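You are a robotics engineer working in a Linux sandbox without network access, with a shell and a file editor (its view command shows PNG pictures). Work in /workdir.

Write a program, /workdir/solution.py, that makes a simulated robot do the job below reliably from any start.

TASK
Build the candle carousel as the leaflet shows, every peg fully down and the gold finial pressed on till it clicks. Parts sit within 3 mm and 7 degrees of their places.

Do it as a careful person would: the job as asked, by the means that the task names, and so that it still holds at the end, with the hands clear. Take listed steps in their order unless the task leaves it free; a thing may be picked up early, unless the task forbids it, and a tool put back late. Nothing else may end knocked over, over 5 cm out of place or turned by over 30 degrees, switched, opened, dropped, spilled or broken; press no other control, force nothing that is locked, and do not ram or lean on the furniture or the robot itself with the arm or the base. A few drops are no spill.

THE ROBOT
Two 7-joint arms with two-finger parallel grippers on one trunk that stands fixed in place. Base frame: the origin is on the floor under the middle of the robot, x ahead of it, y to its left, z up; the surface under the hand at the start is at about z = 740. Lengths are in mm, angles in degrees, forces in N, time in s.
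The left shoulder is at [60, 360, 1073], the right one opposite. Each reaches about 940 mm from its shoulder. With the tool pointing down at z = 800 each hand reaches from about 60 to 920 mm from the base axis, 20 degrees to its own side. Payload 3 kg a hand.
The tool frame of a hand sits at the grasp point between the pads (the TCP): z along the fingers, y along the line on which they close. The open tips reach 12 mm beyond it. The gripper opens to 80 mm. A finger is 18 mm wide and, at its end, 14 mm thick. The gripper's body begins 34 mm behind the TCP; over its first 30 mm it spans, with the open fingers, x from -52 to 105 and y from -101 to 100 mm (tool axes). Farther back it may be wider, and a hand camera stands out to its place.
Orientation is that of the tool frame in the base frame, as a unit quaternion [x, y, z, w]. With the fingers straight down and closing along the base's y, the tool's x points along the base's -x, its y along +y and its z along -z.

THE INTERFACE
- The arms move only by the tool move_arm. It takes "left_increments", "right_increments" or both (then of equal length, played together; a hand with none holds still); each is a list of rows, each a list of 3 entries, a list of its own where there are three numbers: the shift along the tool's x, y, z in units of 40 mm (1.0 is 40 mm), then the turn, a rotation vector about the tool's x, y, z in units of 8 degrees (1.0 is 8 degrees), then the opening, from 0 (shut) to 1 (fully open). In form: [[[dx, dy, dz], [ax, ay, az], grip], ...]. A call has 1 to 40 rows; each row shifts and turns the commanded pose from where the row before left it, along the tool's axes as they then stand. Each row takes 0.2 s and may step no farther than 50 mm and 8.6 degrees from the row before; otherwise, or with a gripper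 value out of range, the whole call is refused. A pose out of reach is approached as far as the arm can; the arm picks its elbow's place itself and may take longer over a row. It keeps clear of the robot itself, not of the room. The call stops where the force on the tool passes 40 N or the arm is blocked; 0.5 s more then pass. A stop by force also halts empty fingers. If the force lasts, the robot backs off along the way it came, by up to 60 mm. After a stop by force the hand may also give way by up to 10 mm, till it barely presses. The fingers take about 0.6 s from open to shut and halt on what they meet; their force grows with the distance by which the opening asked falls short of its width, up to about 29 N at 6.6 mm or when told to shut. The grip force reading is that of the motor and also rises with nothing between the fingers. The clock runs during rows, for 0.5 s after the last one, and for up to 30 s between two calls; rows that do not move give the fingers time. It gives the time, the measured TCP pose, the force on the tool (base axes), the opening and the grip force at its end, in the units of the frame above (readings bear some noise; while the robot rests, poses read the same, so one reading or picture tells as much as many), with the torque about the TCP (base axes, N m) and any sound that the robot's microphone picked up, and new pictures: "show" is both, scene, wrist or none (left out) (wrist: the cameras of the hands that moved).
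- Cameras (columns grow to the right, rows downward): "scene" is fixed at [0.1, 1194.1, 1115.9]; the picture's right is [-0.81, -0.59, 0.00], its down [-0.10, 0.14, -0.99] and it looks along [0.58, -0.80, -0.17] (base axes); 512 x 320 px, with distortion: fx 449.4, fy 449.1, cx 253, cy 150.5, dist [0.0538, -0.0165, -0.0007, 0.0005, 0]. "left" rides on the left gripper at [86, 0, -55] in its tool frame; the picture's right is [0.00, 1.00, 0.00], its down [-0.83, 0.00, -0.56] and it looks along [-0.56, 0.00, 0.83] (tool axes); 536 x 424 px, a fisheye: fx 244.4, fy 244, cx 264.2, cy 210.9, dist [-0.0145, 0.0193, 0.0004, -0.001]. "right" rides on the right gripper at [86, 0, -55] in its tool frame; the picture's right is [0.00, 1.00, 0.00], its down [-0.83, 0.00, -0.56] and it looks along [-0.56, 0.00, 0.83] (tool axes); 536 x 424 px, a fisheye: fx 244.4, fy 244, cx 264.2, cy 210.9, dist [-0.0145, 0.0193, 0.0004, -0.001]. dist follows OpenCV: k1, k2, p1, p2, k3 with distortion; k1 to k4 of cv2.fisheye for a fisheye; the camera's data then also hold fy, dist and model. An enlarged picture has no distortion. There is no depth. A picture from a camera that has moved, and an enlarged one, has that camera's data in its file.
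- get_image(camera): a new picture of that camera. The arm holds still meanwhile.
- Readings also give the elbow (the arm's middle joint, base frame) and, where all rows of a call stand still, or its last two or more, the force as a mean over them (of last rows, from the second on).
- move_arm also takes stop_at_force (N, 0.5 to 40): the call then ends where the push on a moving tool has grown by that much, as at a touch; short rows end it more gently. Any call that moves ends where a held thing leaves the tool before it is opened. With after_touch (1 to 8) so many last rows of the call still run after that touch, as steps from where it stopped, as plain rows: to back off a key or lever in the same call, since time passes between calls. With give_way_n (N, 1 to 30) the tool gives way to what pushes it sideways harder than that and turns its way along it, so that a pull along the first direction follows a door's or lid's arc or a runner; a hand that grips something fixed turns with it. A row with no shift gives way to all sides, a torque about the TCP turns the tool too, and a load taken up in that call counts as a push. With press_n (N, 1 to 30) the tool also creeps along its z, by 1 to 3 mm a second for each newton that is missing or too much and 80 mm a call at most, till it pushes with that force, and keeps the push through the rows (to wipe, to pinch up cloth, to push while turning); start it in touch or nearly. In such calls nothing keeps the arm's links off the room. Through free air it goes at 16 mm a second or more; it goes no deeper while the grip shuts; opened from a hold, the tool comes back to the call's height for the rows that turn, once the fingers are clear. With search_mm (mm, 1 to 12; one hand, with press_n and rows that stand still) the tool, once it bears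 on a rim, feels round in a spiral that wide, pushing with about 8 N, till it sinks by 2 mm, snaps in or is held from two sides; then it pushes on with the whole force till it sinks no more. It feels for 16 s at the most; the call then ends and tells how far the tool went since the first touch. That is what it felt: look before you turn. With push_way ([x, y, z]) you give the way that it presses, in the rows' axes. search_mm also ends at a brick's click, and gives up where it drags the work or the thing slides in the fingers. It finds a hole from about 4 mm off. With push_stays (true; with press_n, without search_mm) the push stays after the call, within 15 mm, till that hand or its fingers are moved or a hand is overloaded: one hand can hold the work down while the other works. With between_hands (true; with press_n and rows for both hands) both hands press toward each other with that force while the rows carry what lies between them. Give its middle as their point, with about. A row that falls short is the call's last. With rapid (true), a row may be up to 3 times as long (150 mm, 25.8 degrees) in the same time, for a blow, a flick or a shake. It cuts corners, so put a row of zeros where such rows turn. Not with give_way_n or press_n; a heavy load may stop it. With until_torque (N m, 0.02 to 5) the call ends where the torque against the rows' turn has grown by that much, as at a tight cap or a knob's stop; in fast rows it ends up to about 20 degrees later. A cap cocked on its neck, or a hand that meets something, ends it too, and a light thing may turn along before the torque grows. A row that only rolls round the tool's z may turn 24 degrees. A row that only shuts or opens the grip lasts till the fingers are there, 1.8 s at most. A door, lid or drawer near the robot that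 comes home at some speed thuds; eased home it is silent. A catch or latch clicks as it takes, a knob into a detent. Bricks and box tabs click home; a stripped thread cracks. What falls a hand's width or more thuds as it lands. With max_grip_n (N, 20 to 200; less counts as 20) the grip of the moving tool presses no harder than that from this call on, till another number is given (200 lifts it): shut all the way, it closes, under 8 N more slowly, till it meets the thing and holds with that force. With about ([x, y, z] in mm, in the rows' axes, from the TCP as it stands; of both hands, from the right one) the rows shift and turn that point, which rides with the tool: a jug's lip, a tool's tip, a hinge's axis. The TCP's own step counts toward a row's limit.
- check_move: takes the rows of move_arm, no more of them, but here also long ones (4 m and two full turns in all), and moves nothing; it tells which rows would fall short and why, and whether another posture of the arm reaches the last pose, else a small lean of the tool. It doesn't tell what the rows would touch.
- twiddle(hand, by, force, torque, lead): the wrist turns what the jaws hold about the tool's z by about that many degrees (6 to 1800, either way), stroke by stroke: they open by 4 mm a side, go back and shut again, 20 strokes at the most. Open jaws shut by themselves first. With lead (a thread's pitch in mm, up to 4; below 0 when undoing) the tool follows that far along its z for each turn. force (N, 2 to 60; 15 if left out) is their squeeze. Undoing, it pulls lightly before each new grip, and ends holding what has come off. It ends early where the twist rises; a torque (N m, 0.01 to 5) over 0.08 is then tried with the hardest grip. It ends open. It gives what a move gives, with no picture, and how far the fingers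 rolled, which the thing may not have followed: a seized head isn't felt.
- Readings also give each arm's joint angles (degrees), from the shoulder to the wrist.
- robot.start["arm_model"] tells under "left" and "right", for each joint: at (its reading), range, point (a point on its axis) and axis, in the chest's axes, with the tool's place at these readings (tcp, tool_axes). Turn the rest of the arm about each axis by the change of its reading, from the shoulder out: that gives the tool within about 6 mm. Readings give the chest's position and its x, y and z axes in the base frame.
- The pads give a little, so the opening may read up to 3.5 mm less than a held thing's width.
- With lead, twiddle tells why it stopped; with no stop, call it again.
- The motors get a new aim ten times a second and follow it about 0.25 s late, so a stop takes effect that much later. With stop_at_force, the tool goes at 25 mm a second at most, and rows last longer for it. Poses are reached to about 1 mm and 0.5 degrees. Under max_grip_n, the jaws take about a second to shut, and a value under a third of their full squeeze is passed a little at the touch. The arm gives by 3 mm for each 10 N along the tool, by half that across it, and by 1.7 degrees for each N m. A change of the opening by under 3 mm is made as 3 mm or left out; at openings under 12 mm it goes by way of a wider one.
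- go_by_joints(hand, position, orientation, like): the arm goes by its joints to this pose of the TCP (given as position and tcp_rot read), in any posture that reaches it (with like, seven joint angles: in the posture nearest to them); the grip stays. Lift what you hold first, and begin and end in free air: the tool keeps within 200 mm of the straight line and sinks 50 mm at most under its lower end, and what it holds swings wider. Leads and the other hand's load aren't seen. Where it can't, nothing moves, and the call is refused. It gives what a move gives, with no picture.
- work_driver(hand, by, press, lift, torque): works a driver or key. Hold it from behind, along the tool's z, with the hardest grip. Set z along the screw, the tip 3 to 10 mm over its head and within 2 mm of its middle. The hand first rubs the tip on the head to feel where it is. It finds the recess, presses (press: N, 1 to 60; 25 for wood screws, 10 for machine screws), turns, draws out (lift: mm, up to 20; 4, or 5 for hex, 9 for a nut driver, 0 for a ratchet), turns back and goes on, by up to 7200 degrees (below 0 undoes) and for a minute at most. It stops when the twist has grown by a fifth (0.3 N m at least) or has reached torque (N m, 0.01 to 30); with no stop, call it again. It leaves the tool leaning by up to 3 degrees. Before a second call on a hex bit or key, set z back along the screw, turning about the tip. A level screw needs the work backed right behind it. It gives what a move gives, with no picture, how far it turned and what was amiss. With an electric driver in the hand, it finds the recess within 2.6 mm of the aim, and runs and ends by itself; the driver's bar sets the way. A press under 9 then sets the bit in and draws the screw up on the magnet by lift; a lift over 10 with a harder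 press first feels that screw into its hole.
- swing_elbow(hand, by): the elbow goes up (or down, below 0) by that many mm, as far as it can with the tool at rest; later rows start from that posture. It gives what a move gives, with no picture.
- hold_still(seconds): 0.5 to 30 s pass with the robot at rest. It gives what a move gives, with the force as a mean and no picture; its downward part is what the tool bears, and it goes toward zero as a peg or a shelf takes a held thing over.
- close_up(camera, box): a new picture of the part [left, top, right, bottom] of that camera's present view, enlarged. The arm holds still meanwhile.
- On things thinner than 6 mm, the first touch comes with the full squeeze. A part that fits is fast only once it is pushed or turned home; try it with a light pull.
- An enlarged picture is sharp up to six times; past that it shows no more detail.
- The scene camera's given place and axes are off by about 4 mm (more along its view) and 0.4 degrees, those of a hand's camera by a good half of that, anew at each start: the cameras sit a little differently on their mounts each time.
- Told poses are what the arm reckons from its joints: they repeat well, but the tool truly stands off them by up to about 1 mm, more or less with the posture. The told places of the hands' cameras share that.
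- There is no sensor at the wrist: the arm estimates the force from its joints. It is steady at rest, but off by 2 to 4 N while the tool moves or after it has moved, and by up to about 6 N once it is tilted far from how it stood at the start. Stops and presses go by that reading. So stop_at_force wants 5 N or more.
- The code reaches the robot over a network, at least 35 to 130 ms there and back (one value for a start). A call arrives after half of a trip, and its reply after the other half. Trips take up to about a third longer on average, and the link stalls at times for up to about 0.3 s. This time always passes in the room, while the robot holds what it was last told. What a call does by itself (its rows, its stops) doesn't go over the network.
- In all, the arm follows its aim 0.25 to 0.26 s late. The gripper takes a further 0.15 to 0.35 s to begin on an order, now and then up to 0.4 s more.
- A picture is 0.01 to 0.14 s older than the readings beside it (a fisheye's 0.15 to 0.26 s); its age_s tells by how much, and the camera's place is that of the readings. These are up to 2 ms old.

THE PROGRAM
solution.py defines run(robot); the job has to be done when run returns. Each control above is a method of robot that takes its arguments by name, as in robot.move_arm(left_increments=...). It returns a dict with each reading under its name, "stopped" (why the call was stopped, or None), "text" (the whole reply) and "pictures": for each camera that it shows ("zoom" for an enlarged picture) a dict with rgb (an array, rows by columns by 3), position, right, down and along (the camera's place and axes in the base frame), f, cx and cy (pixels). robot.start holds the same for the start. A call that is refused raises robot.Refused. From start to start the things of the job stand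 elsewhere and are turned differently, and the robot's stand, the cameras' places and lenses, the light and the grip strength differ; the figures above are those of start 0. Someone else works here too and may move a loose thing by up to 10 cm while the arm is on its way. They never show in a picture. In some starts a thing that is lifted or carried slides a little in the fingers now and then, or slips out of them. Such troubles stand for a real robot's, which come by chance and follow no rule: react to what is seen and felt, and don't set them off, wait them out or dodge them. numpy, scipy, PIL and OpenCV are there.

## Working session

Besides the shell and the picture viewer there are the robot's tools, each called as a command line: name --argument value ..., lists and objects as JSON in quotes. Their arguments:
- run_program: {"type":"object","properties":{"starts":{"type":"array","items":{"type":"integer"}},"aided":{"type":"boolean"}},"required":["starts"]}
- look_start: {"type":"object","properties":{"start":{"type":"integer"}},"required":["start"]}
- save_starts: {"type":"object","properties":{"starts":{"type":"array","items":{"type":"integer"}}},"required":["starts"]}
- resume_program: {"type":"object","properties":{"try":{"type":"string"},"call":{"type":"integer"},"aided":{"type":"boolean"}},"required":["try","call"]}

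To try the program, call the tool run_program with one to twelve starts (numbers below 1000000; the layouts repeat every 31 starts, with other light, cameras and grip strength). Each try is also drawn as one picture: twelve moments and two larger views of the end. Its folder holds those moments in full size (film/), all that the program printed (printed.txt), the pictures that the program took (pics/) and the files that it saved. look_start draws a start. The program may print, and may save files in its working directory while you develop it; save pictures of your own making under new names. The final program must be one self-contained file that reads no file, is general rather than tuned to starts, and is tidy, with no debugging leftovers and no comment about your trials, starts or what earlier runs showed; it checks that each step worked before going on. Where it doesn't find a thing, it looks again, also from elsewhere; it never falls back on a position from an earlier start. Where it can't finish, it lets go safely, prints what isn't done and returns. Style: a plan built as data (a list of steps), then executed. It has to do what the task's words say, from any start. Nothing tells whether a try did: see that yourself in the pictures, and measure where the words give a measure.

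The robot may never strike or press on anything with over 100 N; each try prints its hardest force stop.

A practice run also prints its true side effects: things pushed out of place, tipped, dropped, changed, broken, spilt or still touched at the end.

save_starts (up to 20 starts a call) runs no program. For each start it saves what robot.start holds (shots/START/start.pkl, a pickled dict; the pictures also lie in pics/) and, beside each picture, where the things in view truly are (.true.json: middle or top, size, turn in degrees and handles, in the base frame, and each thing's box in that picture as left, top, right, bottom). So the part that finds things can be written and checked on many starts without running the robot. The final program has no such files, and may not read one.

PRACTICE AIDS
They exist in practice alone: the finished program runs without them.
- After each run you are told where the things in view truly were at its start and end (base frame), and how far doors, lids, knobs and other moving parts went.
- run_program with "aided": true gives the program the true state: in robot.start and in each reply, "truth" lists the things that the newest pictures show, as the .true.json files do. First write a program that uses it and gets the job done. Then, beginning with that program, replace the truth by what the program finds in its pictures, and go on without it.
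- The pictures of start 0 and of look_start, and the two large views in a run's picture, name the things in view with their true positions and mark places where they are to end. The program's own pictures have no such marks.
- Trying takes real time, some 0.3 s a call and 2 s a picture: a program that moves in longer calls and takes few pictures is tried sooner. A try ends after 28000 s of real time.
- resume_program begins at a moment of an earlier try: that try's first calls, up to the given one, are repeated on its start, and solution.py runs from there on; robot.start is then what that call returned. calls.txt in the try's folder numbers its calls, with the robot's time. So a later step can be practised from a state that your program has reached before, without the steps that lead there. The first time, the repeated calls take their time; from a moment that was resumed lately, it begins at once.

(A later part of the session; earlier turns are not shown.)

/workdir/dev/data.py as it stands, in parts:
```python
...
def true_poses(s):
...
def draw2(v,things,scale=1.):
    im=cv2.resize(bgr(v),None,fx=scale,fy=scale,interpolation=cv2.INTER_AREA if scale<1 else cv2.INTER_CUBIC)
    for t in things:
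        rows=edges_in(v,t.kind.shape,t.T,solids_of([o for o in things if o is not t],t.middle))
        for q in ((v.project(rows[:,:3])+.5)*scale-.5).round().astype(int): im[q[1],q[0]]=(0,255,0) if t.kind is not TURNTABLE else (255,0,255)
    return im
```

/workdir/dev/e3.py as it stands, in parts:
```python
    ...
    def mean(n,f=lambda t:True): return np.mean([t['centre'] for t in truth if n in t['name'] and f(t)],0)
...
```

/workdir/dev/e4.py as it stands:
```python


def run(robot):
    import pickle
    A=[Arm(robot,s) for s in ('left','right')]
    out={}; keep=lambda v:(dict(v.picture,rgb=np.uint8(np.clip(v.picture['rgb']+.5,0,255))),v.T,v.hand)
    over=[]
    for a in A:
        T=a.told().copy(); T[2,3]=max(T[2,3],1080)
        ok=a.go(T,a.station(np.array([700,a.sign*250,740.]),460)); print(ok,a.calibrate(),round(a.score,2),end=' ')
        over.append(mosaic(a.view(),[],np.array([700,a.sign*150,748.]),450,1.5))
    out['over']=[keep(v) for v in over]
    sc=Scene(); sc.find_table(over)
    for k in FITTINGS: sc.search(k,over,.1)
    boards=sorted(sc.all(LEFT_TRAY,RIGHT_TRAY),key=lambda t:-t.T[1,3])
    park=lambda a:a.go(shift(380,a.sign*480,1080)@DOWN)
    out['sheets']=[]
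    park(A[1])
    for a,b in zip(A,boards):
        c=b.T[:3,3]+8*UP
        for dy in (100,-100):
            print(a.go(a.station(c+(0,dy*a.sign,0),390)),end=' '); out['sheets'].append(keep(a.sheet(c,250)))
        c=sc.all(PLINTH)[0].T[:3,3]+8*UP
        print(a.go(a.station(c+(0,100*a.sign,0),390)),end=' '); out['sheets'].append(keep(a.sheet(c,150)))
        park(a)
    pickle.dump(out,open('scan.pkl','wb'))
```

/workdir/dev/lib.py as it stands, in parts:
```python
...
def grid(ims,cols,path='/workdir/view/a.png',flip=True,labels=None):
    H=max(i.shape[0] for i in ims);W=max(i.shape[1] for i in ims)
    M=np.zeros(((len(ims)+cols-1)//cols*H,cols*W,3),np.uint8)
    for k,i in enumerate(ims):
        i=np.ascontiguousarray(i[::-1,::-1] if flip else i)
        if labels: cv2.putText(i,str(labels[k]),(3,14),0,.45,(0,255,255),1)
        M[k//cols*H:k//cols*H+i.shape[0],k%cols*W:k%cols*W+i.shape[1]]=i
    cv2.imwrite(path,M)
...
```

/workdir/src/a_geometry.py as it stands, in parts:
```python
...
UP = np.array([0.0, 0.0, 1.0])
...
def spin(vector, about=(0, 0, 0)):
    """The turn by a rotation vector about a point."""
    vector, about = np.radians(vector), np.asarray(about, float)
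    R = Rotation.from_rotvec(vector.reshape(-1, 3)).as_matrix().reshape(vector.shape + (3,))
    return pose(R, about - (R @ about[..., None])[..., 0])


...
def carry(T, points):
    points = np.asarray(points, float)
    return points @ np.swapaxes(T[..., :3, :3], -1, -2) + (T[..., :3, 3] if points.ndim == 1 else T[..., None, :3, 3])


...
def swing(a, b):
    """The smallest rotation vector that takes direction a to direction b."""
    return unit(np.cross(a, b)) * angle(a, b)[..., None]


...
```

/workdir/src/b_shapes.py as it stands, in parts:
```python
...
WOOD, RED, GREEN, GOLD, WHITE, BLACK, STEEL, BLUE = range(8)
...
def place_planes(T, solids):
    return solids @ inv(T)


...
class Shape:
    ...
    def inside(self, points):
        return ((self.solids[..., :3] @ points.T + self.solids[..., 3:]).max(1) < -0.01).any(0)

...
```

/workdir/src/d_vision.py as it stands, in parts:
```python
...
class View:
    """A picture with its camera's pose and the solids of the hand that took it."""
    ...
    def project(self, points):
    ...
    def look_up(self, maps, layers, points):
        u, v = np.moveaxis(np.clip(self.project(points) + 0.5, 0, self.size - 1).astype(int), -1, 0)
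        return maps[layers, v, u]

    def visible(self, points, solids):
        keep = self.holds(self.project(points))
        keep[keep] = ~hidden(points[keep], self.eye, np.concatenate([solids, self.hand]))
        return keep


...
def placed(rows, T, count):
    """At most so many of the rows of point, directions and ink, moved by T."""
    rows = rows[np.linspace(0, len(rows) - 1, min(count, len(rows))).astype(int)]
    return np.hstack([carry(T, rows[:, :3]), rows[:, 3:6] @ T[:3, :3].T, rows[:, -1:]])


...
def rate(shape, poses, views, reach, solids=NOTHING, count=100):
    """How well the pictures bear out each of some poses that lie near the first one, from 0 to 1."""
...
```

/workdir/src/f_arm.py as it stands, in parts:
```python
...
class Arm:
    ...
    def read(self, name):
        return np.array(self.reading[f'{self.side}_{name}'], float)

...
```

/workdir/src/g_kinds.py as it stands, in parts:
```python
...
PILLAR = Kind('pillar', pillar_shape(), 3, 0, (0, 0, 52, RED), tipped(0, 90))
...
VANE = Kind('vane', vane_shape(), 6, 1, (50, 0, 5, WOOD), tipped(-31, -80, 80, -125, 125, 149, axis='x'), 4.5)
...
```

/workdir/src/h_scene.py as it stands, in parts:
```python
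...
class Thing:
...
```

run_program --starts '[0,1,2,4,6,10,11,18,21,23,27,29]'

```text
start 0: the program ran to its end; ended at 47 s after 43 calls; force stops 0; side effects: none; picture: runs/012_start0/film.png
truly, at the start (base frame, mm): carousel plinth middle [740.0, 99.0, 756.0], turned -93.0 degrees; carousel turntable middle [892.0, 527.0, 818.0], turned 158.0 degrees; carousel snowman middle [610.0, 325.0, 778.0], turned 141.0 degrees; carousel snowman middle [587.0, 283.0, 770.0], turned 3.0 degrees; carousel snowman middle [886.0, 341.0, 778.0], turned -94.0 degrees; carousel pillar middle [630.0, 490.0, 801.0], turned -90.0 degrees; carousel pillar middle [685.0, 490.0, 801.0], turned -90.0 degrees; carousel pillar middle [740.0, 490.0, 801.0], turned -90.0 degrees; carousel canopy middle [767.0, 348.0, 760.0], turned -90.0 degrees; vane hub middle [878.0, -264.0, 764.0], turned 133.0 degrees; carousel vane middle [609.0, -180.0, 763.0], turned -82.0 degrees; carousel vane middle [658.0, -173.0, 763.0], turned -82.0 degrees; carousel vane middle [708.0, -166.0, 763.0], turned -82.0 degrees; carousel vane middle [742.0, -350.0, 751.0], turned -23.0 degrees; carousel vane middle [807.0, -152.0, 763.0], turned -82.0 degrees; carousel vane middle [857.0, -145.0, 763.0], turned -82.0 degrees
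truly, at the end (base frame, mm): carousel plinth middle [740.0, 99.0, 756.0], turned -93.0 degrees; carousel turntable middle [892.0, 527.0, 818.0], turned 158.0 degrees; carousel snowman middle [610.0, 325.0, 778.0], turned 141.0 degrees; carousel snowman middle [587.0, 283.0, 770.0], turned 3.0 degrees; carousel snowman middle [886.0, 341.0, 778.0], turned -94.0 degrees; carousel pillar middle [630.0, 490.0, 801.0], turned -90.0 degrees; carousel pillar middle [685.0, 490.0, 801.0], turned -90.0 degrees; carousel pillar middle [740.0, 490.0, 801.0], turned -90.0 degrees; carousel canopy middle [767.0, 348.0, 760.0], turned -90.0 degrees; vane hub middle [878.0, -264.0, 764.0], turned 133.0 degrees; carousel vane middle [609.0, -180.0, 763.0], turned -82.0 degrees; carousel vane middle [658.0, -173.0, 763.0], turned -82.0 degrees; carousel vane middle [708.0, -166.0, 763.0], turned -82.0 degrees; carousel vane middle [742.0, -350.0, 751.0], turned -23.0 degrees; carousel vane middle [807.0, -152.0, 763.0], turned -82.0 degrees; carousel vane middle [857.0, -145.0, 763.0], turned -82.0 degrees
True True 0.81 True True 0.82 True True True True True True

start 1: the program ran to its end; ended at 49 s after 43 calls; force stops 0; side effects: none; picture: runs/012_start1/film.png
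truly, at the start (base frame, mm): carousel plinth middle [683.0, -17.0, 756.0], turned 162.0 degrees; carousel turntable middle [839.0, 332.0, 819.0], turned -92.0 degrees; carousel snowman middle [885.0, 437.0, 770.0], turned 137.0 degrees; carousel snowman middle [583.0, 293.0, 753.0], turned -87.0 degrees; carousel snowman middle [700.0, 471.0, 751.0], turned 170.0 degrees; carousel pillar middle [640.0, 364.0, 801.0], turned -92.0 degrees; carousel pillar middle [695.0, 362.0, 801.0], turned -92.0 degrees; carousel pillar middle [750.0, 360.0, 801.0], turned -92.0 degrees; carousel canopy middle [772.0, 217.0, 760.0], turned -92.0 degrees; vane hub middle [824.0, -396.0, 764.0], turned 34.0 degrees; carousel vane middle [580.0, -220.0, 746.0], turned -110.0 degrees; carousel vane middle [668.0, -252.0, 763.0], turned -92.0 degrees; carousel vane middle [718.0, -254.0, 763.0], turned -92.0 degrees; carousel vane middle [768.0, -256.0, 763.0], turned -92.0 degrees; carousel vane middle [818.0, -258.0, 763.0], turned -92.0 degrees; carousel vane middle [868.0, -259.0, 763.0], turned -92.0 degrees
truly, at the end (base frame, mm): carousel plinth middle [683.0, -17.0, 756.0], turned 162.0 degrees; carousel turntable middle [839.0, 332.0, 819.0], turned -92.0 degrees; carousel snowman middle [885.0, 437.0, 770.0], turned 137.0 degrees; carousel snowman middle [583.0, 293.0, 753.0], turned -87.0 degrees; carousel snowman middle [700.0, 471.0, 751.0], turned 170.0 degrees; carousel pillar middle [640.0, 364.0, 801.0], turned -92.0 degrees; carousel pillar middle [695.0, 362.0, 801.0], turned -92.0 degrees; carousel pillar middle [750.0, 360.0, 801.0], turned -92.0 degrees; carousel canopy middle [772.0, 217.0, 760.0], turned -92.0 degrees; vane hub middle [824.0, -396.0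, 764.0], turned 34.0 degrees; carousel vane middle [580.0, -220.0, 746.0], turned -110.0 degrees; carousel vane middle [668.0, -252.0, 763.0], turned -92.0 degrees; carousel vane middle [718.0, -254.0, 763.0], turned -92.0 degrees; carousel vane middle [768.0, -256.0, 763.0], turned -92.0 degrees; carousel vane middle [818.0, -258.0, 763.0], turned -92.0 degrees; carousel vane middle [868.0, -259.0, 763.0], turned -92.0 degrees
True True 0.72 True True 0.8 True True True True True True

start 2: the program ran to its end; ended at 44 s after 43 calls; force stops 0; side effects: none; picture: runs/012_start2/film.png
truly, at the start (base frame, mm): carousel plinth middle [761.0, 140.0, 756.0], turned -179.0 degrees; carousel turntable middle [920.0, 492.0, 807.0], turned -88.0 degrees; carousel snowman middle [588.0, 552.0, 770.0], turned -170.0 degrees; carousel snowman middle [704.0, 402.0, 762.0], turned -100.0 degrees; carousel snowman middle [628.0, 327.0, 778.0], turned 151.0 degrees; carousel pillar middle [630.0, 540.0, 801.0], turned -90.0 degrees; carousel pillar middle [685.0, 540.0, 801.0], turned -90.0 degrees; carousel pillar middle [740.0, 540.0, 801.0], turned -90.0 degrees; carousel canopy middle [767.0, 398.0, 760.0], turned -90.0 degrees; vane hub middle [859.0, -253.0, 764.0], turned -114.0 degrees; carousel vane middle [594.0, -74.0, 763.0], turned -91.0 degrees; carousel vane middle [644.0, -75.0, 763.0], turned -91.0 degrees; carousel vane middle [644.0, -249.0, 758.0], turned -22.0 degrees; carousel vane middle [717.0, -33.0, 750.0], turned -97.0 degrees; carousel vane middle [794.0, -77.0, 763.0], turned -91.0 degrees; carousel vane middle [844.0, -78.0, 763.0], turned -91.0 degrees
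truly, at the end (base frame, mm): carousel plinth middle [761.0, 140.0, 756.0], turned -179.0 degrees; carousel turntable middle [920.0, 492.0, 807.0], turned -88.0 degrees; carousel snowman middle [588.0, 552.0, 770.0], turned -170.0 degrees; carousel snowman middle [704.0, 402.0, 762.0], turned -100.0 degrees; carousel snowman middle [628.0, 327.0, 778.0], turned 151.0 degrees; carousel pillar middle [630.0, 540.0, 801.0], turned -90.0 degrees; carousel pillar middle [685.0, 540.0, 801.0], turned -90.0 degrees; carousel pillar middle [740.0, 540.0, 801.0], turned -90.0 degrees; carousel canopy middle [767.0, 398.0, 760.0], turned -90.0 degrees; vane hub middle [859.0, -253.0, 764.0], turned -114.0 degrees; carousel vane middle [594.0, -74.0, 763.0], turned -91.0 degrees; carousel vane middle [644.0, -75.0, 763.0], turned -91.0 degrees; carousel vane middle [644.0, -249.0, 758.0], turned -22.0 degrees; carousel vane middle [717.0, -33.0, 750.0], turned -97.0 degrees; carousel vane middle [794.0, -77.0, 763.0], turned -91.0 degrees; carousel vane middle [844.0, -78.0, 763.0], turned -91.0 degrees
True True 0.77 True True 0.8 True True True True True True

start 4: the program ran to its end; ended at 44 s after 43 calls; force stops 0; side effects: none; picture: runs/012_start4/film.png
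truly, at the start (base frame, mm): carousel plinth middle [724.0, 52.0, 756.0], turned -81.0 degrees; carousel turntable middle [903.0, 371.0, 810.0], turned -109.0 degrees; carousel snowman middle [588.0, 245.0, 770.0], turned 23.0 degrees; carousel snowman middle [884.0, 154.0, 751.0], turned 0.0 degrees; carousel snowman middle [693.0, 282.0, 759.0], turned 90.0 degrees; carousel pillar middle [630.0, 440.0, 801.0], turned -90.0 degrees; carousel pillar middle [685.0, 440.0, 801.0], turned -90.0 degrees; carousel pillar middle [740.0, 440.0, 801.0], turned -90.0 degrees; carousel canopy middle [767.0, 298.0, 760.0], turned -90.0 degrees; vane hub middle [847.0, -327.0, 764.0], turned 158.0 degrees; carousel vane middle [586.0, -156.0, 754.0], turned -110.0 degrees; carousel vane middle [661.0, -156.0, 763.0], turned -98.0 degrees; carousel vane middle [711.0, -163.0, 763.0], turned -98.0 degrees; carousel vane middle [760.0, -171.0, 763.0], turned -98.0 degrees; carousel vane middle [810.0, -178.0, 763.0], turned -98.0 degrees; carousel vane middle [859.0, -185.0, 763.0], turned -98.0 degrees
truly, at the end (base frame, mm): carousel plinth middle [724.0, 52.0, 756.0], turned -81.0 degrees; carousel turntable middle [903.0, 371.0, 810.0], turned -109.0 degrees; carousel snowman middle [588.0, 245.0, 770.0], turned 23.0 degrees; carousel snowman middle [884.0, 154.0, 751.0], turned 0.0 degrees; carousel snowman middle [693.0, 282.0, 759.0], turned 90.0 degrees; carousel pillar middle [630.0, 440.0, 801.0], turned -90.0 degrees; carousel pillar middle [685.0, 440.0, 801.0], turned -90.0 degrees; carousel pillar middle [740.0, 440.0, 801.0], turned -90.0 degrees; carousel canopy middle [767.0, 298.0, 760.0], turned -90.0 degrees; vane hub middle [847.0, -327.0, 764.0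], turned 158.0 degrees; carousel vane middle [586.0, -156.0, 754.0], turned -110.0 degrees; carousel vane middle [661.0, -156.0, 763.0], turned -98.0 degrees; carousel vane middle [711.0, -163.0, 763.0], turned -98.0 degrees; carousel vane middle [760.0, -171.0, 763.0], turned -98.0 degrees; carousel vane middle [810.0, -178.0, 763.0], turned -98.0 degrees; carousel vane middle [859.0, -185.0, 763.0], turned -98.0 degrees
True True 0.79 True True 0.83 True True True True True True

start 6: the program ran to its end; ended at 46 s after 43 calls; force stops 0; side effects: none; picture: runs/012_start6/film.png
truly, at the start (base frame, mm): carousel plinth middle [690.0, 68.0, 756.0], turned -82.0 degrees; carousel turntable middle [794.0, 419.0, 818.0], turned 3.0 degrees; carousel snowman middle [496.0, 261.0, 778.0], turned -163.0 degrees; carousel snowman middle [692.0, 457.0, 778.0], turned -165.0 degrees; carousel snowman middle [487.0, 444.0, 770.0], turned -46.0 degrees; carousel pillar middle [530.0, 440.0, 801.0], turned -90.0 degrees; carousel pillar middle [585.0, 440.0, 801.0], turned -90.0 degrees; carousel pillar middle [640.0, 440.0, 801.0], turned -90.0 degrees; carousel canopy middle [667.0, 298.0, 760.0], turned -90.0 degrees; vane hub middle [740.0, -333.0, 764.0], turned -67.0 degrees; carousel vane middle [521.0, -402.0, 750.0], turned -110.0 degrees; carousel vane middle [482.0, -205.0, 749.0], turned 164.0 degrees; carousel vane middle [568.0, -124.0, 753.0], turned 88.0 degrees; carousel vane middle [643.0, -185.0, 763.0], turned -84.0 degrees; carousel vane middle [692.0, -180.0, 763.0], turned -84.0 degrees; carousel vane middle [742.0, -174.0, 763.0], turned -84.0 degrees
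truly, at the end (base frame, mm): carousel plinth middle [690.0, 68.0, 756.0], turned -82.0 degrees; carousel turntable middle [794.0, 419.0, 818.0], turned 3.0 degrees; carousel snowman middle [496.0, 261.0, 778.0], turned -163.0 degrees; carousel snowman middle [692.0, 457.0, 778.0], turned -165.0 degrees; carousel snowman middle [487.0, 444.0, 770.0], turned -46.0 degrees; carousel pillar middle [530.0, 440.0, 801.0], turned -90.0 degrees; carousel pillar middle [585.0, 440.0, 801.0], turned -90.0 degrees; carousel pillar middle [640.0, 440.0, 801.0], turned -90.0 degrees; carousel canopy middle [667.0, 298.0, 760.0], turned -90.0 degrees; vane hub middle [740.0, -333.0, 764.0], turned -67.0 degrees; carousel vane middle [521.0, -402.0, 750.0], turned -110.0 degrees; carousel vane middle [482.0, -205.0, 749.0], turned 164.0 degrees; carousel vane middle [568.0, -124.0, 753.0], turned 88.0 degrees; carousel vane middle [643.0, -185.0, 763.0], turned -84.0 degrees; carousel vane middle [692.0, -180.0, 763.0], turned -84.0 degrees; carousel vane middle [742.0, -174.0, 763.0], turned -84.0 degrees
True True 0.79 True True 0.81 True True True True True True

start 10: the program ran to its end; ended at 48 s after 43 calls; force stops 0; side effects: none; picture: runs/012_start10/film.png
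truly, at the start (base frame, mm): carousel plinth middle [632.0, 19.0, 756.0], turned 138.0 degrees; carousel turntable middle [757.0, 457.0, 807.0], turned -178.0 degrees; carousel snowman middle [773.0, 275.0, 778.0], turned 24.0 degrees; carousel snowman middle [562.0, 269.0, 778.0], turned 109.0 degrees; carousel snowman middle [791.0, 227.0, 778.0], turned 93.0 degrees; carousel pillar middle [530.0, 390.0, 801.0], turned -90.0 degrees; carousel pillar middle [585.0, 390.0, 801.0], turned -90.0 degrees; carousel pillar middle [640.0, 390.0, 801.0], turned -90.0 degrees; carousel canopy middle [667.0, 248.0, 760.0], turned -90.0 degrees; vane hub middle [767.0, -391.0, 764.0], turned 116.0 degrees; carousel vane middle [507.0, -261.0, 763.0], turned -81.0 degrees; carousel vane middle [556.0, -254.0, 763.0], turned -81.0 degrees; carousel vane middle [522.0, -453.0, 750.0], turned 166.0 degrees; carousel vane middle [618.0, -190.0, 750.0], turned 90.0 degrees; carousel vane middle [705.0, -232.0, 763.0], turned -81.0 degrees; carousel vane middle [754.0, -224.0, 763.0], turned -81.0 degrees
truly, at the end (base frame, mm): carousel plinth middle [632.0, 19.0, 756.0], turned 138.0 degrees; carousel turntable middle [757.0, 457.0, 807.0], turned -178.0 degrees; carousel snowman middle [773.0, 275.0, 778.0], turned 24.0 degrees; carousel snowman middle [562.0, 269.0, 778.0], turned 109.0 degrees; carousel snowman middle [791.0, 227.0, 778.0], turned 93.0 degrees; carousel pillar middle [530.0, 390.0, 801.0], turned -90.0 degrees; carousel pillar middle [585.0, 390.0, 801.0], turned -90.0 degrees; carousel pillar middle [640.0, 390.0, 801.0], turned -90.0 degrees; carousel canopy middle [667.0, 248.0, 760.0], turned -90.0 degrees; vane hub middle [767.0, -391.0, 764.0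], turned 116.0 degrees; carousel vane middle [507.0, -261.0, 763.0], turned -81.0 degrees; carousel vane middle [556.0, -254.0, 763.0], turned -81.0 degrees; carousel vane middle [522.0, -453.0, 750.0], turned 166.0 degrees; carousel vane middle [618.0, -190.0, 750.0], turned 90.0 degrees; carousel vane middle [705.0, -232.0, 763.0], turned -81.0 degrees; carousel vane middle [754.0, -224.0, 763.0], turned -81.0 degrees
True True 0.77 True True 0.79 True True True True True True

start 11: the program ran to its end; ended at 47 s after 43 calls; force stops 0; side effects: none; picture: runs/012_start11/film.png
truly, at the start (base frame, mm): carousel plinth middle [778.0, -1.0, 756.0], turned 161.0 degrees; carousel turntable middle [890.0, 364.0, 810.0], turned -19.0 degrees; carousel snowman middle [730.0, 334.0, 759.0], turned -38.0 degrees; carousel snowman middle [843.0, 242.0, 778.0], turned -124.0 degrees; carousel snowman middle [703.0, 400.0, 778.0], turned -179.0 degrees; carousel pillar middle [597.0, 365.0, 801.0], turned -90.0 degrees; carousel pillar middle [652.0, 365.0, 801.0], turned -90.0 degrees; carousel pillar middle [707.0, 364.0, 801.0], turned -90.0 degrees; carousel canopy middle [733.0, 222.0, 760.0], turned -90.0 degrees; vane hub middle [837.0, -417.0, 764.0], turned -74.0 degrees; carousel vane middle [582.0, -277.0, 754.0], turned 92.0 degrees; carousel vane middle [656.0, -254.0, 763.0], turned -94.0 degrees; carousel vane middle [706.0, -258.0, 763.0], turned -94.0 degrees; carousel vane middle [607.0, -448.0, 749.0], turned -19.0 degrees; carousel vane middle [805.0, -266.0, 763.0], turned -94.0 degrees; carousel vane middle [855.0, -270.0, 763.0], turned -94.0 degrees
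truly, at the end (base frame, mm): carousel plinth middle [778.0, -1.0, 756.0], turned 161.0 degrees; carousel turntable middle [890.0, 364.0, 810.0], turned -19.0 degrees; carousel snowman middle [730.0, 334.0, 759.0], turned -38.0 degrees; carousel snowman middle [843.0, 242.0, 778.0], turned -124.0 degrees; carousel snowman middle [703.0, 400.0, 778.0], turned -179.0 degrees; carousel pillar middle [597.0, 365.0, 801.0], turned -90.0 degrees; carousel pillar middle [652.0, 365.0, 801.0], turned -90.0 degrees; carousel pillar middle [707.0, 364.0, 801.0], turned -90.0 degrees; carousel canopy middle [733.0, 222.0, 760.0], turned -90.0 degrees; vane hub middle [837.0, -417.0, 764.0], turned -74.0 degrees; carousel vane middle [582.0, -277.0, 754.0], turned 92.0 degrees; carousel vane middle [656.0, -254.0, 763.0], turned -94.0 degrees; carousel vane middle [706.0, -258.0, 763.0], turned -94.0 degrees; carousel vane middle [607.0, -448.0, 749.0], turned -19.0 degrees; carousel vane middle [805.0, -266.0, 763.0], turned -94.0 degrees; carousel vane middle [855.0, -270.0, 763.0], turned -94.0 degrees
True True 0.84 True True 0.79 True True True True True True

start 18: the program ran to its end; ended at 47 s after 43 calls; force stops 0; side effects: none; picture: runs/012_start18/film.png
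truly, at the start (base frame, mm): carousel plinth middle [689.0, 0.0, 756.0], turned 7.0 degrees; carousel turntable middle [873.0, 443.0, 807.0], turned 94.0 degrees; carousel snowman middle [559.0, 302.0, 751.0], turned -73.0 degrees; carousel snowman middle [668.0, 237.0, 778.0], turned -28.0 degrees; carousel snowman middle [608.0, 177.0, 778.0], turned 34.0 degrees; carousel pillar middle [626.0, 370.0, 801.0], turned -88.0 degrees; carousel pillar middle [681.0, 372.0, 801.0], turned -88.0 degrees; carousel pillar middle [736.0, 373.0, 801.0], turned -88.0 degrees; carousel canopy middle [767.0, 232.0, 760.0], turned -88.0 degrees; vane hub middle [869.0, -330.0, 764.0], turned 113.0 degrees; carousel vane middle [588.0, -228.0, 750.0], turned 130.0 degrees; carousel vane middle [667.0, -235.0, 763.0], turned -87.0 degrees; carousel vane middle [717.0, -232.0, 763.0], turned -87.0 degrees; carousel vane middle [766.0, -230.0, 763.0], turned -87.0 degrees; carousel vane middle [816.0, -227.0, 763.0], turned -87.0 degrees; carousel vane middle [861.0, -442.0, 750.0], turned -178.0 degrees
truly, at the end (base frame, mm): carousel plinth middle [689.0, 0.0, 756.0], turned 7.0 degrees; carousel turntable middle [873.0, 443.0, 807.0], turned 94.0 degrees; carousel snowman middle [559.0, 302.0, 751.0], turned -73.0 degrees; carousel snowman middle [668.0, 237.0, 778.0], turned -28.0 degrees; carousel snowman middle [608.0, 177.0, 778.0], turned 34.0 degrees; carousel pillar middle [626.0, 370.0, 801.0], turned -88.0 degrees; carousel pillar middle [681.0, 372.0, 801.0], turned -88.0 degrees; carousel pillar middle [736.0, 373.0, 801.0], turned -88.0 degrees; carousel canopy middle [767.0, 232.0, 760.0], turned -88.0 degrees; vane hub middle [869.0, -330.0, 764.0],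 turned 113.0 degrees; carousel vane middle [588.0, -228.0, 750.0], turned 130.0 degrees; carousel vane middle [667.0, -235.0, 763.0], turned -87.0 degrees; carousel vane middle [717.0, -232.0, 763.0], turned -87.0 degrees; carousel vane middle [766.0, -230.0, 763.0], turned -87.0 degrees; carousel vane middle [816.0, -227.0, 763.0], turned -87.0 degrees; carousel vane middle [861.0, -442.0, 750.0], turned -178.0 degrees
True True 0.84 True True 0.82 True True True True True True

start 21: the program ran to its end; ended at 48 s after 43 calls; force stops 0; side effects: none; picture: runs/012_start21/film.png
truly, at the start (base frame, mm): carousel plinth middle [782.0, -10.0, 756.0], turned -51.0 degrees; carousel turntable middle [940.0, 413.0, 810.0], turned -157.0 degrees; carousel snowman middle [826.0, 381.0, 759.0], turned -178.0 degrees; carousel snowman middle [651.0, 225.0, 778.0], turned 59.0 degrees; carousel snowman middle [847.0, 368.0, 778.0], turned 35.0 degrees; carousel pillar middle [687.0, 376.0, 801.0], turned -92.0 degrees; carousel pillar middle [742.0, 374.0, 801.0], turned -92.0 degrees; carousel pillar middle [796.0, 372.0, 801.0], turned -92.0 degrees; carousel canopy middle [819.0, 229.0, 760.0], turned -92.0 degrees; vane hub middle [906.0, -361.0, 764.0], turned 165.0 degrees; carousel vane middle [636.0, -291.0, 753.0], turned -126.0 degrees; carousel vane middle [720.0, -249.0, 762.0], turned -90.0 degrees; carousel vane middle [681.0, -441.0, 750.0], turned -147.0 degrees; carousel vane middle [771.0, -452.0, 750.0], turned -86.0 degrees; carousel vane middle [870.0, -249.0, 763.0], turned -90.0 degrees; carousel vane middle [920.0, -249.0, 763.0], turned -90.0 degrees
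truly, at the end (base frame, mm): carousel plinth middle [782.0, -10.0, 756.0], turned -51.0 degrees; carousel turntable middle [940.0, 413.0, 810.0], turned -157.0 degrees; carousel snowman middle [826.0, 381.0, 759.0], turned -178.0 degrees; carousel snowman middle [651.0, 225.0, 778.0], turned 59.0 degrees; carousel snowman middle [847.0, 368.0, 778.0], turned 35.0 degrees; carousel pillar middle [687.0, 376.0, 801.0], turned -92.0 degrees; carousel pillar middle [742.0, 374.0, 801.0], turned -92.0 degrees; carousel pillar middle [796.0, 372.0, 801.0], turned -92.0 degrees; carousel canopy middle [819.0, 229.0, 760.0], turned -92.0 degrees; vane hub middle [906.0, -361.0, 764.0], turned 165.0 degrees; carousel vane middle [636.0, -291.0, 753.0], turned -126.0 degrees; carousel vane middle [720.0, -249.0, 762.0], turned -90.0 degrees; carousel vane middle [681.0, -441.0, 750.0], turned -147.0 degrees; carousel vane middle [771.0, -452.0, 750.0], turned -86.0 degrees; carousel vane middle [870.0, -249.0, 763.0], turned -90.0 degrees; carousel vane middle [920.0, -249.0, 763.0], turned -90.0 degrees
True True 0.81 True True 0.84 True True True True True True

start 23: the program ran to its end; ended at 47 s after 43 calls; force stops 0; side effects: none; picture: runs/012_start23/film.png
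truly, at the start (base frame, mm): carousel plinth middle [729.0, -34.0, 756.0], turned 20.0 degrees; carousel turntable middle [804.0, 375.0, 818.0], turned 103.0 degrees; carousel snowman middle [585.0, 273.0, 778.0], turned -179.0 degrees; carousel snowman middle [680.0, 407.0, 778.0], turned 128.0 degrees; carousel snowman middle [585.0, 234.0, 778.0], turned 96.0 degrees; carousel pillar middle [619.0, 371.0, 801.0], turned -91.0 degrees; carousel pillar middle [674.0, 370.0, 801.0], turned -91.0 degrees; carousel pillar middle [729.0, 368.0, 801.0], turned -91.0 degrees; carousel canopy middle [753.0, 226.0, 760.0], turned -91.0 degrees; vane hub middle [884.0, -393.0, 763.0], turned 12.0 degrees; carousel vane middle [555.0, -255.0, 751.0], turned 65.0 degrees; carousel vane middle [656.0, -247.0, 763.0], turned -92.0 degrees; carousel vane middle [683.0, -445.0, 750.0], turned -38.0 degrees; carousel vane middle [756.0, -250.0, 763.0], turned -92.0 degrees; carousel vane middle [806.0, -251.0, 763.0], turned -92.0 degrees; carousel vane middle [856.0, -253.0, 763.0], turned -92.0 degrees
truly, at the end (base frame, mm): carousel plinth middle [729.0, -34.0, 756.0], turned 20.0 degrees; carousel turntable middle [804.0, 375.0, 818.0], turned 103.0 degrees; carousel snowman middle [585.0, 273.0, 778.0], turned -179.0 degrees; carousel snowman middle [680.0, 407.0, 778.0], turned 128.0 degrees; carousel snowman middle [585.0, 234.0, 778.0], turned 96.0 degrees; carousel pillar middle [619.0, 371.0, 801.0], turned -91.0 degrees; carousel pillar middle [674.0, 370.0, 801.0], turned -91.0 degrees; carousel pillar middle [729.0, 368.0, 801.0], turned -91.0 degrees; carousel canopy middle [753.0, 226.0, 760.0], turned -91.0 degrees; vane hub middle [884.0, -393.0,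 763.0], turned 12.0 degrees; carousel vane middle [555.0, -255.0, 751.0], turned 65.0 degrees; carousel vane middle [656.0, -247.0, 763.0], turned -92.0 degrees; carousel vane middle [683.0, -445.0, 750.0], turned -38.0 degrees; carousel vane middle [756.0, -250.0, 763.0], turned -92.0 degrees; carousel vane middle [806.0, -251.0, 763.0], turned -92.0 degrees; carousel vane middle [856.0, -253.0, 763.0], turned -92.0 degrees
True True 0.77 True True 0.81 True True True True True True

start 27: the program ran to its end; ended at 45 s after 43 calls; force stops 0; side effects: none; picture: runs/012_start27/film.png
truly, at the start (base frame, mm): carousel plinth middle [690.0, 51.0, 756.0], turned 171.0 degrees; carousel turntable middle [738.0, 469.0, 818.0], turned -95.0 degrees; carousel snowman middle [488.0, 488.0, 770.0], turned -104.0 degrees; carousel snowman middle [593.0, 347.0, 765.0], turned -92.0 degrees; carousel snowman middle [508.0, 246.0, 778.0], turned 149.0 degrees; carousel pillar middle [531.0, 428.0, 801.0], turned -88.0 degrees; carousel pillar middle [586.0, 430.0, 801.0], turned -88.0 degrees; carousel pillar middle [641.0, 432.0, 801.0], turned -88.0 degrees; carousel canopy middle [673.0, 291.0, 760.0], turned -88.0 degrees; vane hub middle [726.0, -375.0, 764.0], turned -81.0 degrees; carousel vane middle [532.0, -132.0, 750.0], turned -85.0 degrees; carousel vane middle [588.0, -393.0, 750.0], turned 23.0 degrees; carousel vane middle [606.0, -235.0, 758.0], turned -77.0 degrees; carousel vane middle [661.0, -200.0, 763.0], turned -90.0 degrees; carousel vane middle [711.0, -200.0, 763.0], turned -90.0 degrees; carousel vane middle [761.0, -200.0, 763.0], turned -90.0 degrees
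truly, at the end (base frame, mm): carousel plinth middle [690.0, 51.0, 756.0], turned 171.0 degrees; carousel turntable middle [738.0, 469.0, 818.0], turned -95.0 degrees; carousel snowman middle [488.0, 488.0, 770.0], turned -104.0 degrees; carousel snowman middle [593.0, 347.0, 765.0], turned -92.0 degrees; carousel snowman middle [508.0, 246.0, 778.0], turned 149.0 degrees; carousel pillar middle [531.0, 428.0, 801.0], turned -88.0 degrees; carousel pillar middle [586.0, 430.0, 801.0], turned -88.0 degrees; carousel pillar middle [641.0, 432.0, 801.0], turned -88.0 degrees; carousel canopy middle [673.0, 291.0, 760.0], turned -88.0 degrees; vane hub middle [726.0, -375.0, 764.0], turned -81.0 degrees; carousel vane middle [532.0, -132.0, 750.0], turned -85.0 degrees; carousel vane middle [588.0, -393.0, 750.0], turned 23.0 degrees; carousel vane middle [606.0, -235.0, 758.0], turned -77.0 degrees; carousel vane middle [661.0, -200.0, 763.0], turned -90.0 degrees; carousel vane middle [711.0, -200.0, 763.0], turned -90.0 degrees; carousel vane middle [761.0, -200.0, 763.0], turned -90.0 degrees
True True 0.81 True True 0.81 True True True True True True

start 29: the program ran to its end; ended at 49 s after 43 calls; force stops 0; side effects: none; picture: runs/012_start29/film.png
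truly, at the start (base frame, mm): carousel plinth middle [725.0, 158.0, 756.0], turned 163.0 degrees; carousel turntable middle [832.0, 577.0, 818.0], turned 7.0 degrees; carousel snowman middle [566.0, 496.0, 751.0], turned -89.0 degrees; carousel snowman middle [602.0, 430.0, 778.0], turned -173.0 degrees; carousel snowman middle [564.0, 383.0, 751.0], turned 78.0 degrees; carousel pillar middle [637.0, 555.0, 801.0], turned -93.0 degrees; carousel pillar middle [692.0, 552.0, 801.0], turned -93.0 degrees; carousel pillar middle [747.0, 549.0, 801.0], turned -93.0 degrees; carousel canopy middle [766.0, 406.0, 760.0], turned -93.0 degrees; vane hub middle [867.0, -303.0, 762.0], turned 75.0 degrees; carousel vane middle [620.0, -99.0, 763.0], turned -90.0 degrees; carousel vane middle [670.0, -99.0, 763.0], turned -90.0 degrees; carousel vane middle [720.0, -99.0, 763.0], turned -90.0 degrees; carousel vane middle [770.0, -99.0, 763.0], turned -90.0 degrees; carousel vane middle [820.0, -99.0, 763.0], turned -90.0 degrees; carousel vane middle [870.0, -99.0, 763.0], turned -90.0 degrees
truly, at the end (base frame, mm): carousel plinth middle [725.0, 158.0, 756.0], turned 163.0 degrees; carousel turntable middle [832.0, 577.0, 818.0], turned 7.0 degrees; carousel snowman middle [566.0, 496.0, 751.0], turned -89.0 degrees; carousel snowman middle [602.0, 430.0, 778.0], turned -173.0 degrees; carousel snowman middle [564.0, 383.0, 751.0], turned 78.0 degrees; carousel pillar middle [637.0, 555.0, 801.0], turned -93.0 degrees; carousel pillar middle [692.0, 552.0, 801.0], turned -93.0 degrees; carousel pillar middle [747.0, 549.0, 801.0], turned -93.0 degrees; carousel canopy middle [766.0, 406.0, 760.0], turned -93.0 degrees; vane hub middle [867.0, -303.0, 762.0],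 turned 75.0 degrees; carousel vane middle [620.0, -99.0, 763.0], turned -90.0 degrees; carousel vane middle [670.0, -99.0, 763.0], turned -90.0 degrees; carousel vane middle [720.0, -99.0, 763.0], turned -90.0 degrees; carousel vane middle [770.0, -99.0, 763.0], turned -90.0 degrees; carousel vane middle [820.0, -99.0, 763.0], turned -90.0 degrees; carousel vane middle [870.0, -99.0, 763.0], turned -90.0 degrees
True True 0.78 True True 0.79 True True True True True True
```

```bash
cd /workdir
cat >> dev/data.py <<'E'
STARTS=[0,1,2,4,6,10,11,18,21,23,27,29]
def views_of(s):
    d=pickle.load(open(f'/workdir/runs/012_start{s}/scan.pkl','rb'))
    return [View(*v) for v in d['over']],[View(*v) for v in d['sheets']]
E
cat > dev/m1.py <<'E'
exec(open('dev/data.py').read())
import scipy.spatial as sp
ims=[]
for s in (2,10,21,29):
    over,V=views_of(s)
    P=[T for n,T in true_poses(s) if n=='pillar']
    for v in V[:2]:
        sh=PILLAR.shape; cs=[]
        for T in P:
            rows=placed(sh.skin[(sh.skin[:,6]==RED)],T,900); rows=rows[v.visible(rows[:,:3],place_planes(T,sh.solids))]
            cs.append(np.stack([v.look_up(c[None],0,rows[:,:3]) for c in v.colour],1))
        print(s,np.percentile(np.vstack(cs),[10,50,90],axis=0).T.ravel(),[round(float(rate(sh,T[None],[v],.8,count=300)[0]),2) for T in P])
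        im=draw2(v,[Thing(PILLAR,T) for T in P],2); c=(v.project(P[1][:3,3]+(0,0,50))*2).astype(int)
        ims.append(im[max(0,c[1]-130):c[1]+130,max(0,c[0]-330):c[0]+330])
grid(ims,2,flip=False)
# stable rests of the vane
for k,com in ((VANE,None),):
    pts=k.points; g=np.mgrid[-6:106:.5,-20:20:.5,-13:20:.5].reshape(3,-1).T+.21; com=g[k.shape.inside(g)].mean(0); print(com)
    h=ConvexHull(pts); seen_=[]
    for eq in np.unique(h.equations.round(2),axis=0):
        on=pts[np.abs(pts@eq[:3]+eq[3])<.6]
        if len(on)<3: continue
        R=spin(swing(eq[:3],-UP)); q=carry(R,on)[:,:2]; c=carry(R,com)[:2]
        try: e=ConvexHull(q).equations
        except Exception: continue
        m=-(e[:,:2]@c+e[:,2]).max()
        if m>-.5: up=-eq[:3]; print('roll',round(np.degrees(np.arctan2(up[1],up[2]))),'pitch',round(np.degrees(np.arcsin(up[0]))),'margin',round(m,1),'h',round(-(com@eq[:3]+eq[3]),1))
E
python3 dev/m1.py
```

```text
2 [-0.47 -0.2   0.13  0.33  0.53  0.78 -0.23 -0.12  0.02] [0.23, 0.2, 0.5]
2 [-0.73 -0.53 -0.07  0.37  0.84  1.11 -0.26 -0.15  0.09] [0.32, 0.24, 0.28]
10 [-0.62 -0.26  0.07  0.3   0.48  0.78 -0.25 -0.12  0.02] [0.26, 0.14, 0.28]
10 [-0.79 -0.6   0.06  0.21  0.84  1.11 -0.29 -0.21  0.05] [0.22, 0.15, 0.14]
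21 [-0.76 -0.43 -0.05  0.23  0.6   1.   -0.29 -0.18 -0.03] [0.18, 0.07, 0.18]
21 [-0.82 -0.61  0.12  0.04  0.96  1.19 -0.3  -0.18  0.12] [0.08, 0.08, 0.08]
29 [-0.45 -0.19 -0.03  0.17  0.55  0.78 -0.25 -0.13  0.05] [0.04, 0.11, 0.22]
29 [-0.73 -0.52 -0.04  0.27  0.8   1.09 -0.26 -0.15  0.09] [0.42, 0.24, 0.19]
[42.26 -0.01  4.06]
roll 0 pitch 90 margin 4.4 h 47.3
roll 90 pitch 7 margin 0.2 h 10.1
roll -125 pitch 6 margin 0.1 h 12.1
roll -81 pitch 5 margin 4.4 h 9.3
roll 131 pitch 0 margin 1.4 h 7.3
roll 27 pitch 0 margin -0.1 h 15.4
roll 166 pitch 0 margin 2.0 h 6.8
roll -61 pitch 0 margin 0.9 h 10.0
roll 142 pitch -3 margin 0.1 h 7.5
roll 158 pitch -3 margin 1.5 h 7.1
roll 146 pitch -5 margin 0.2 h 7.1
roll 149 pitch -5 margin -0.2 h 7.3
roll 152 pitch -5 margin 1.4 h 7.2
roll 153 pitch -5 margin 1.8 h 7.0
roll 150 pitch -5 margin 2.1 h 7.0
roll -44 pitch -5 margin 0.4 h 9.8
roll -36 pitch -7 margin 4.2 h 9.4
roll -30 pitch -8 margin 1.5 h 9.7
roll -33 pitch -8 margin 4.5 h 9.4
roll 0 pitch -90 margin 0.6 h 62.7
```

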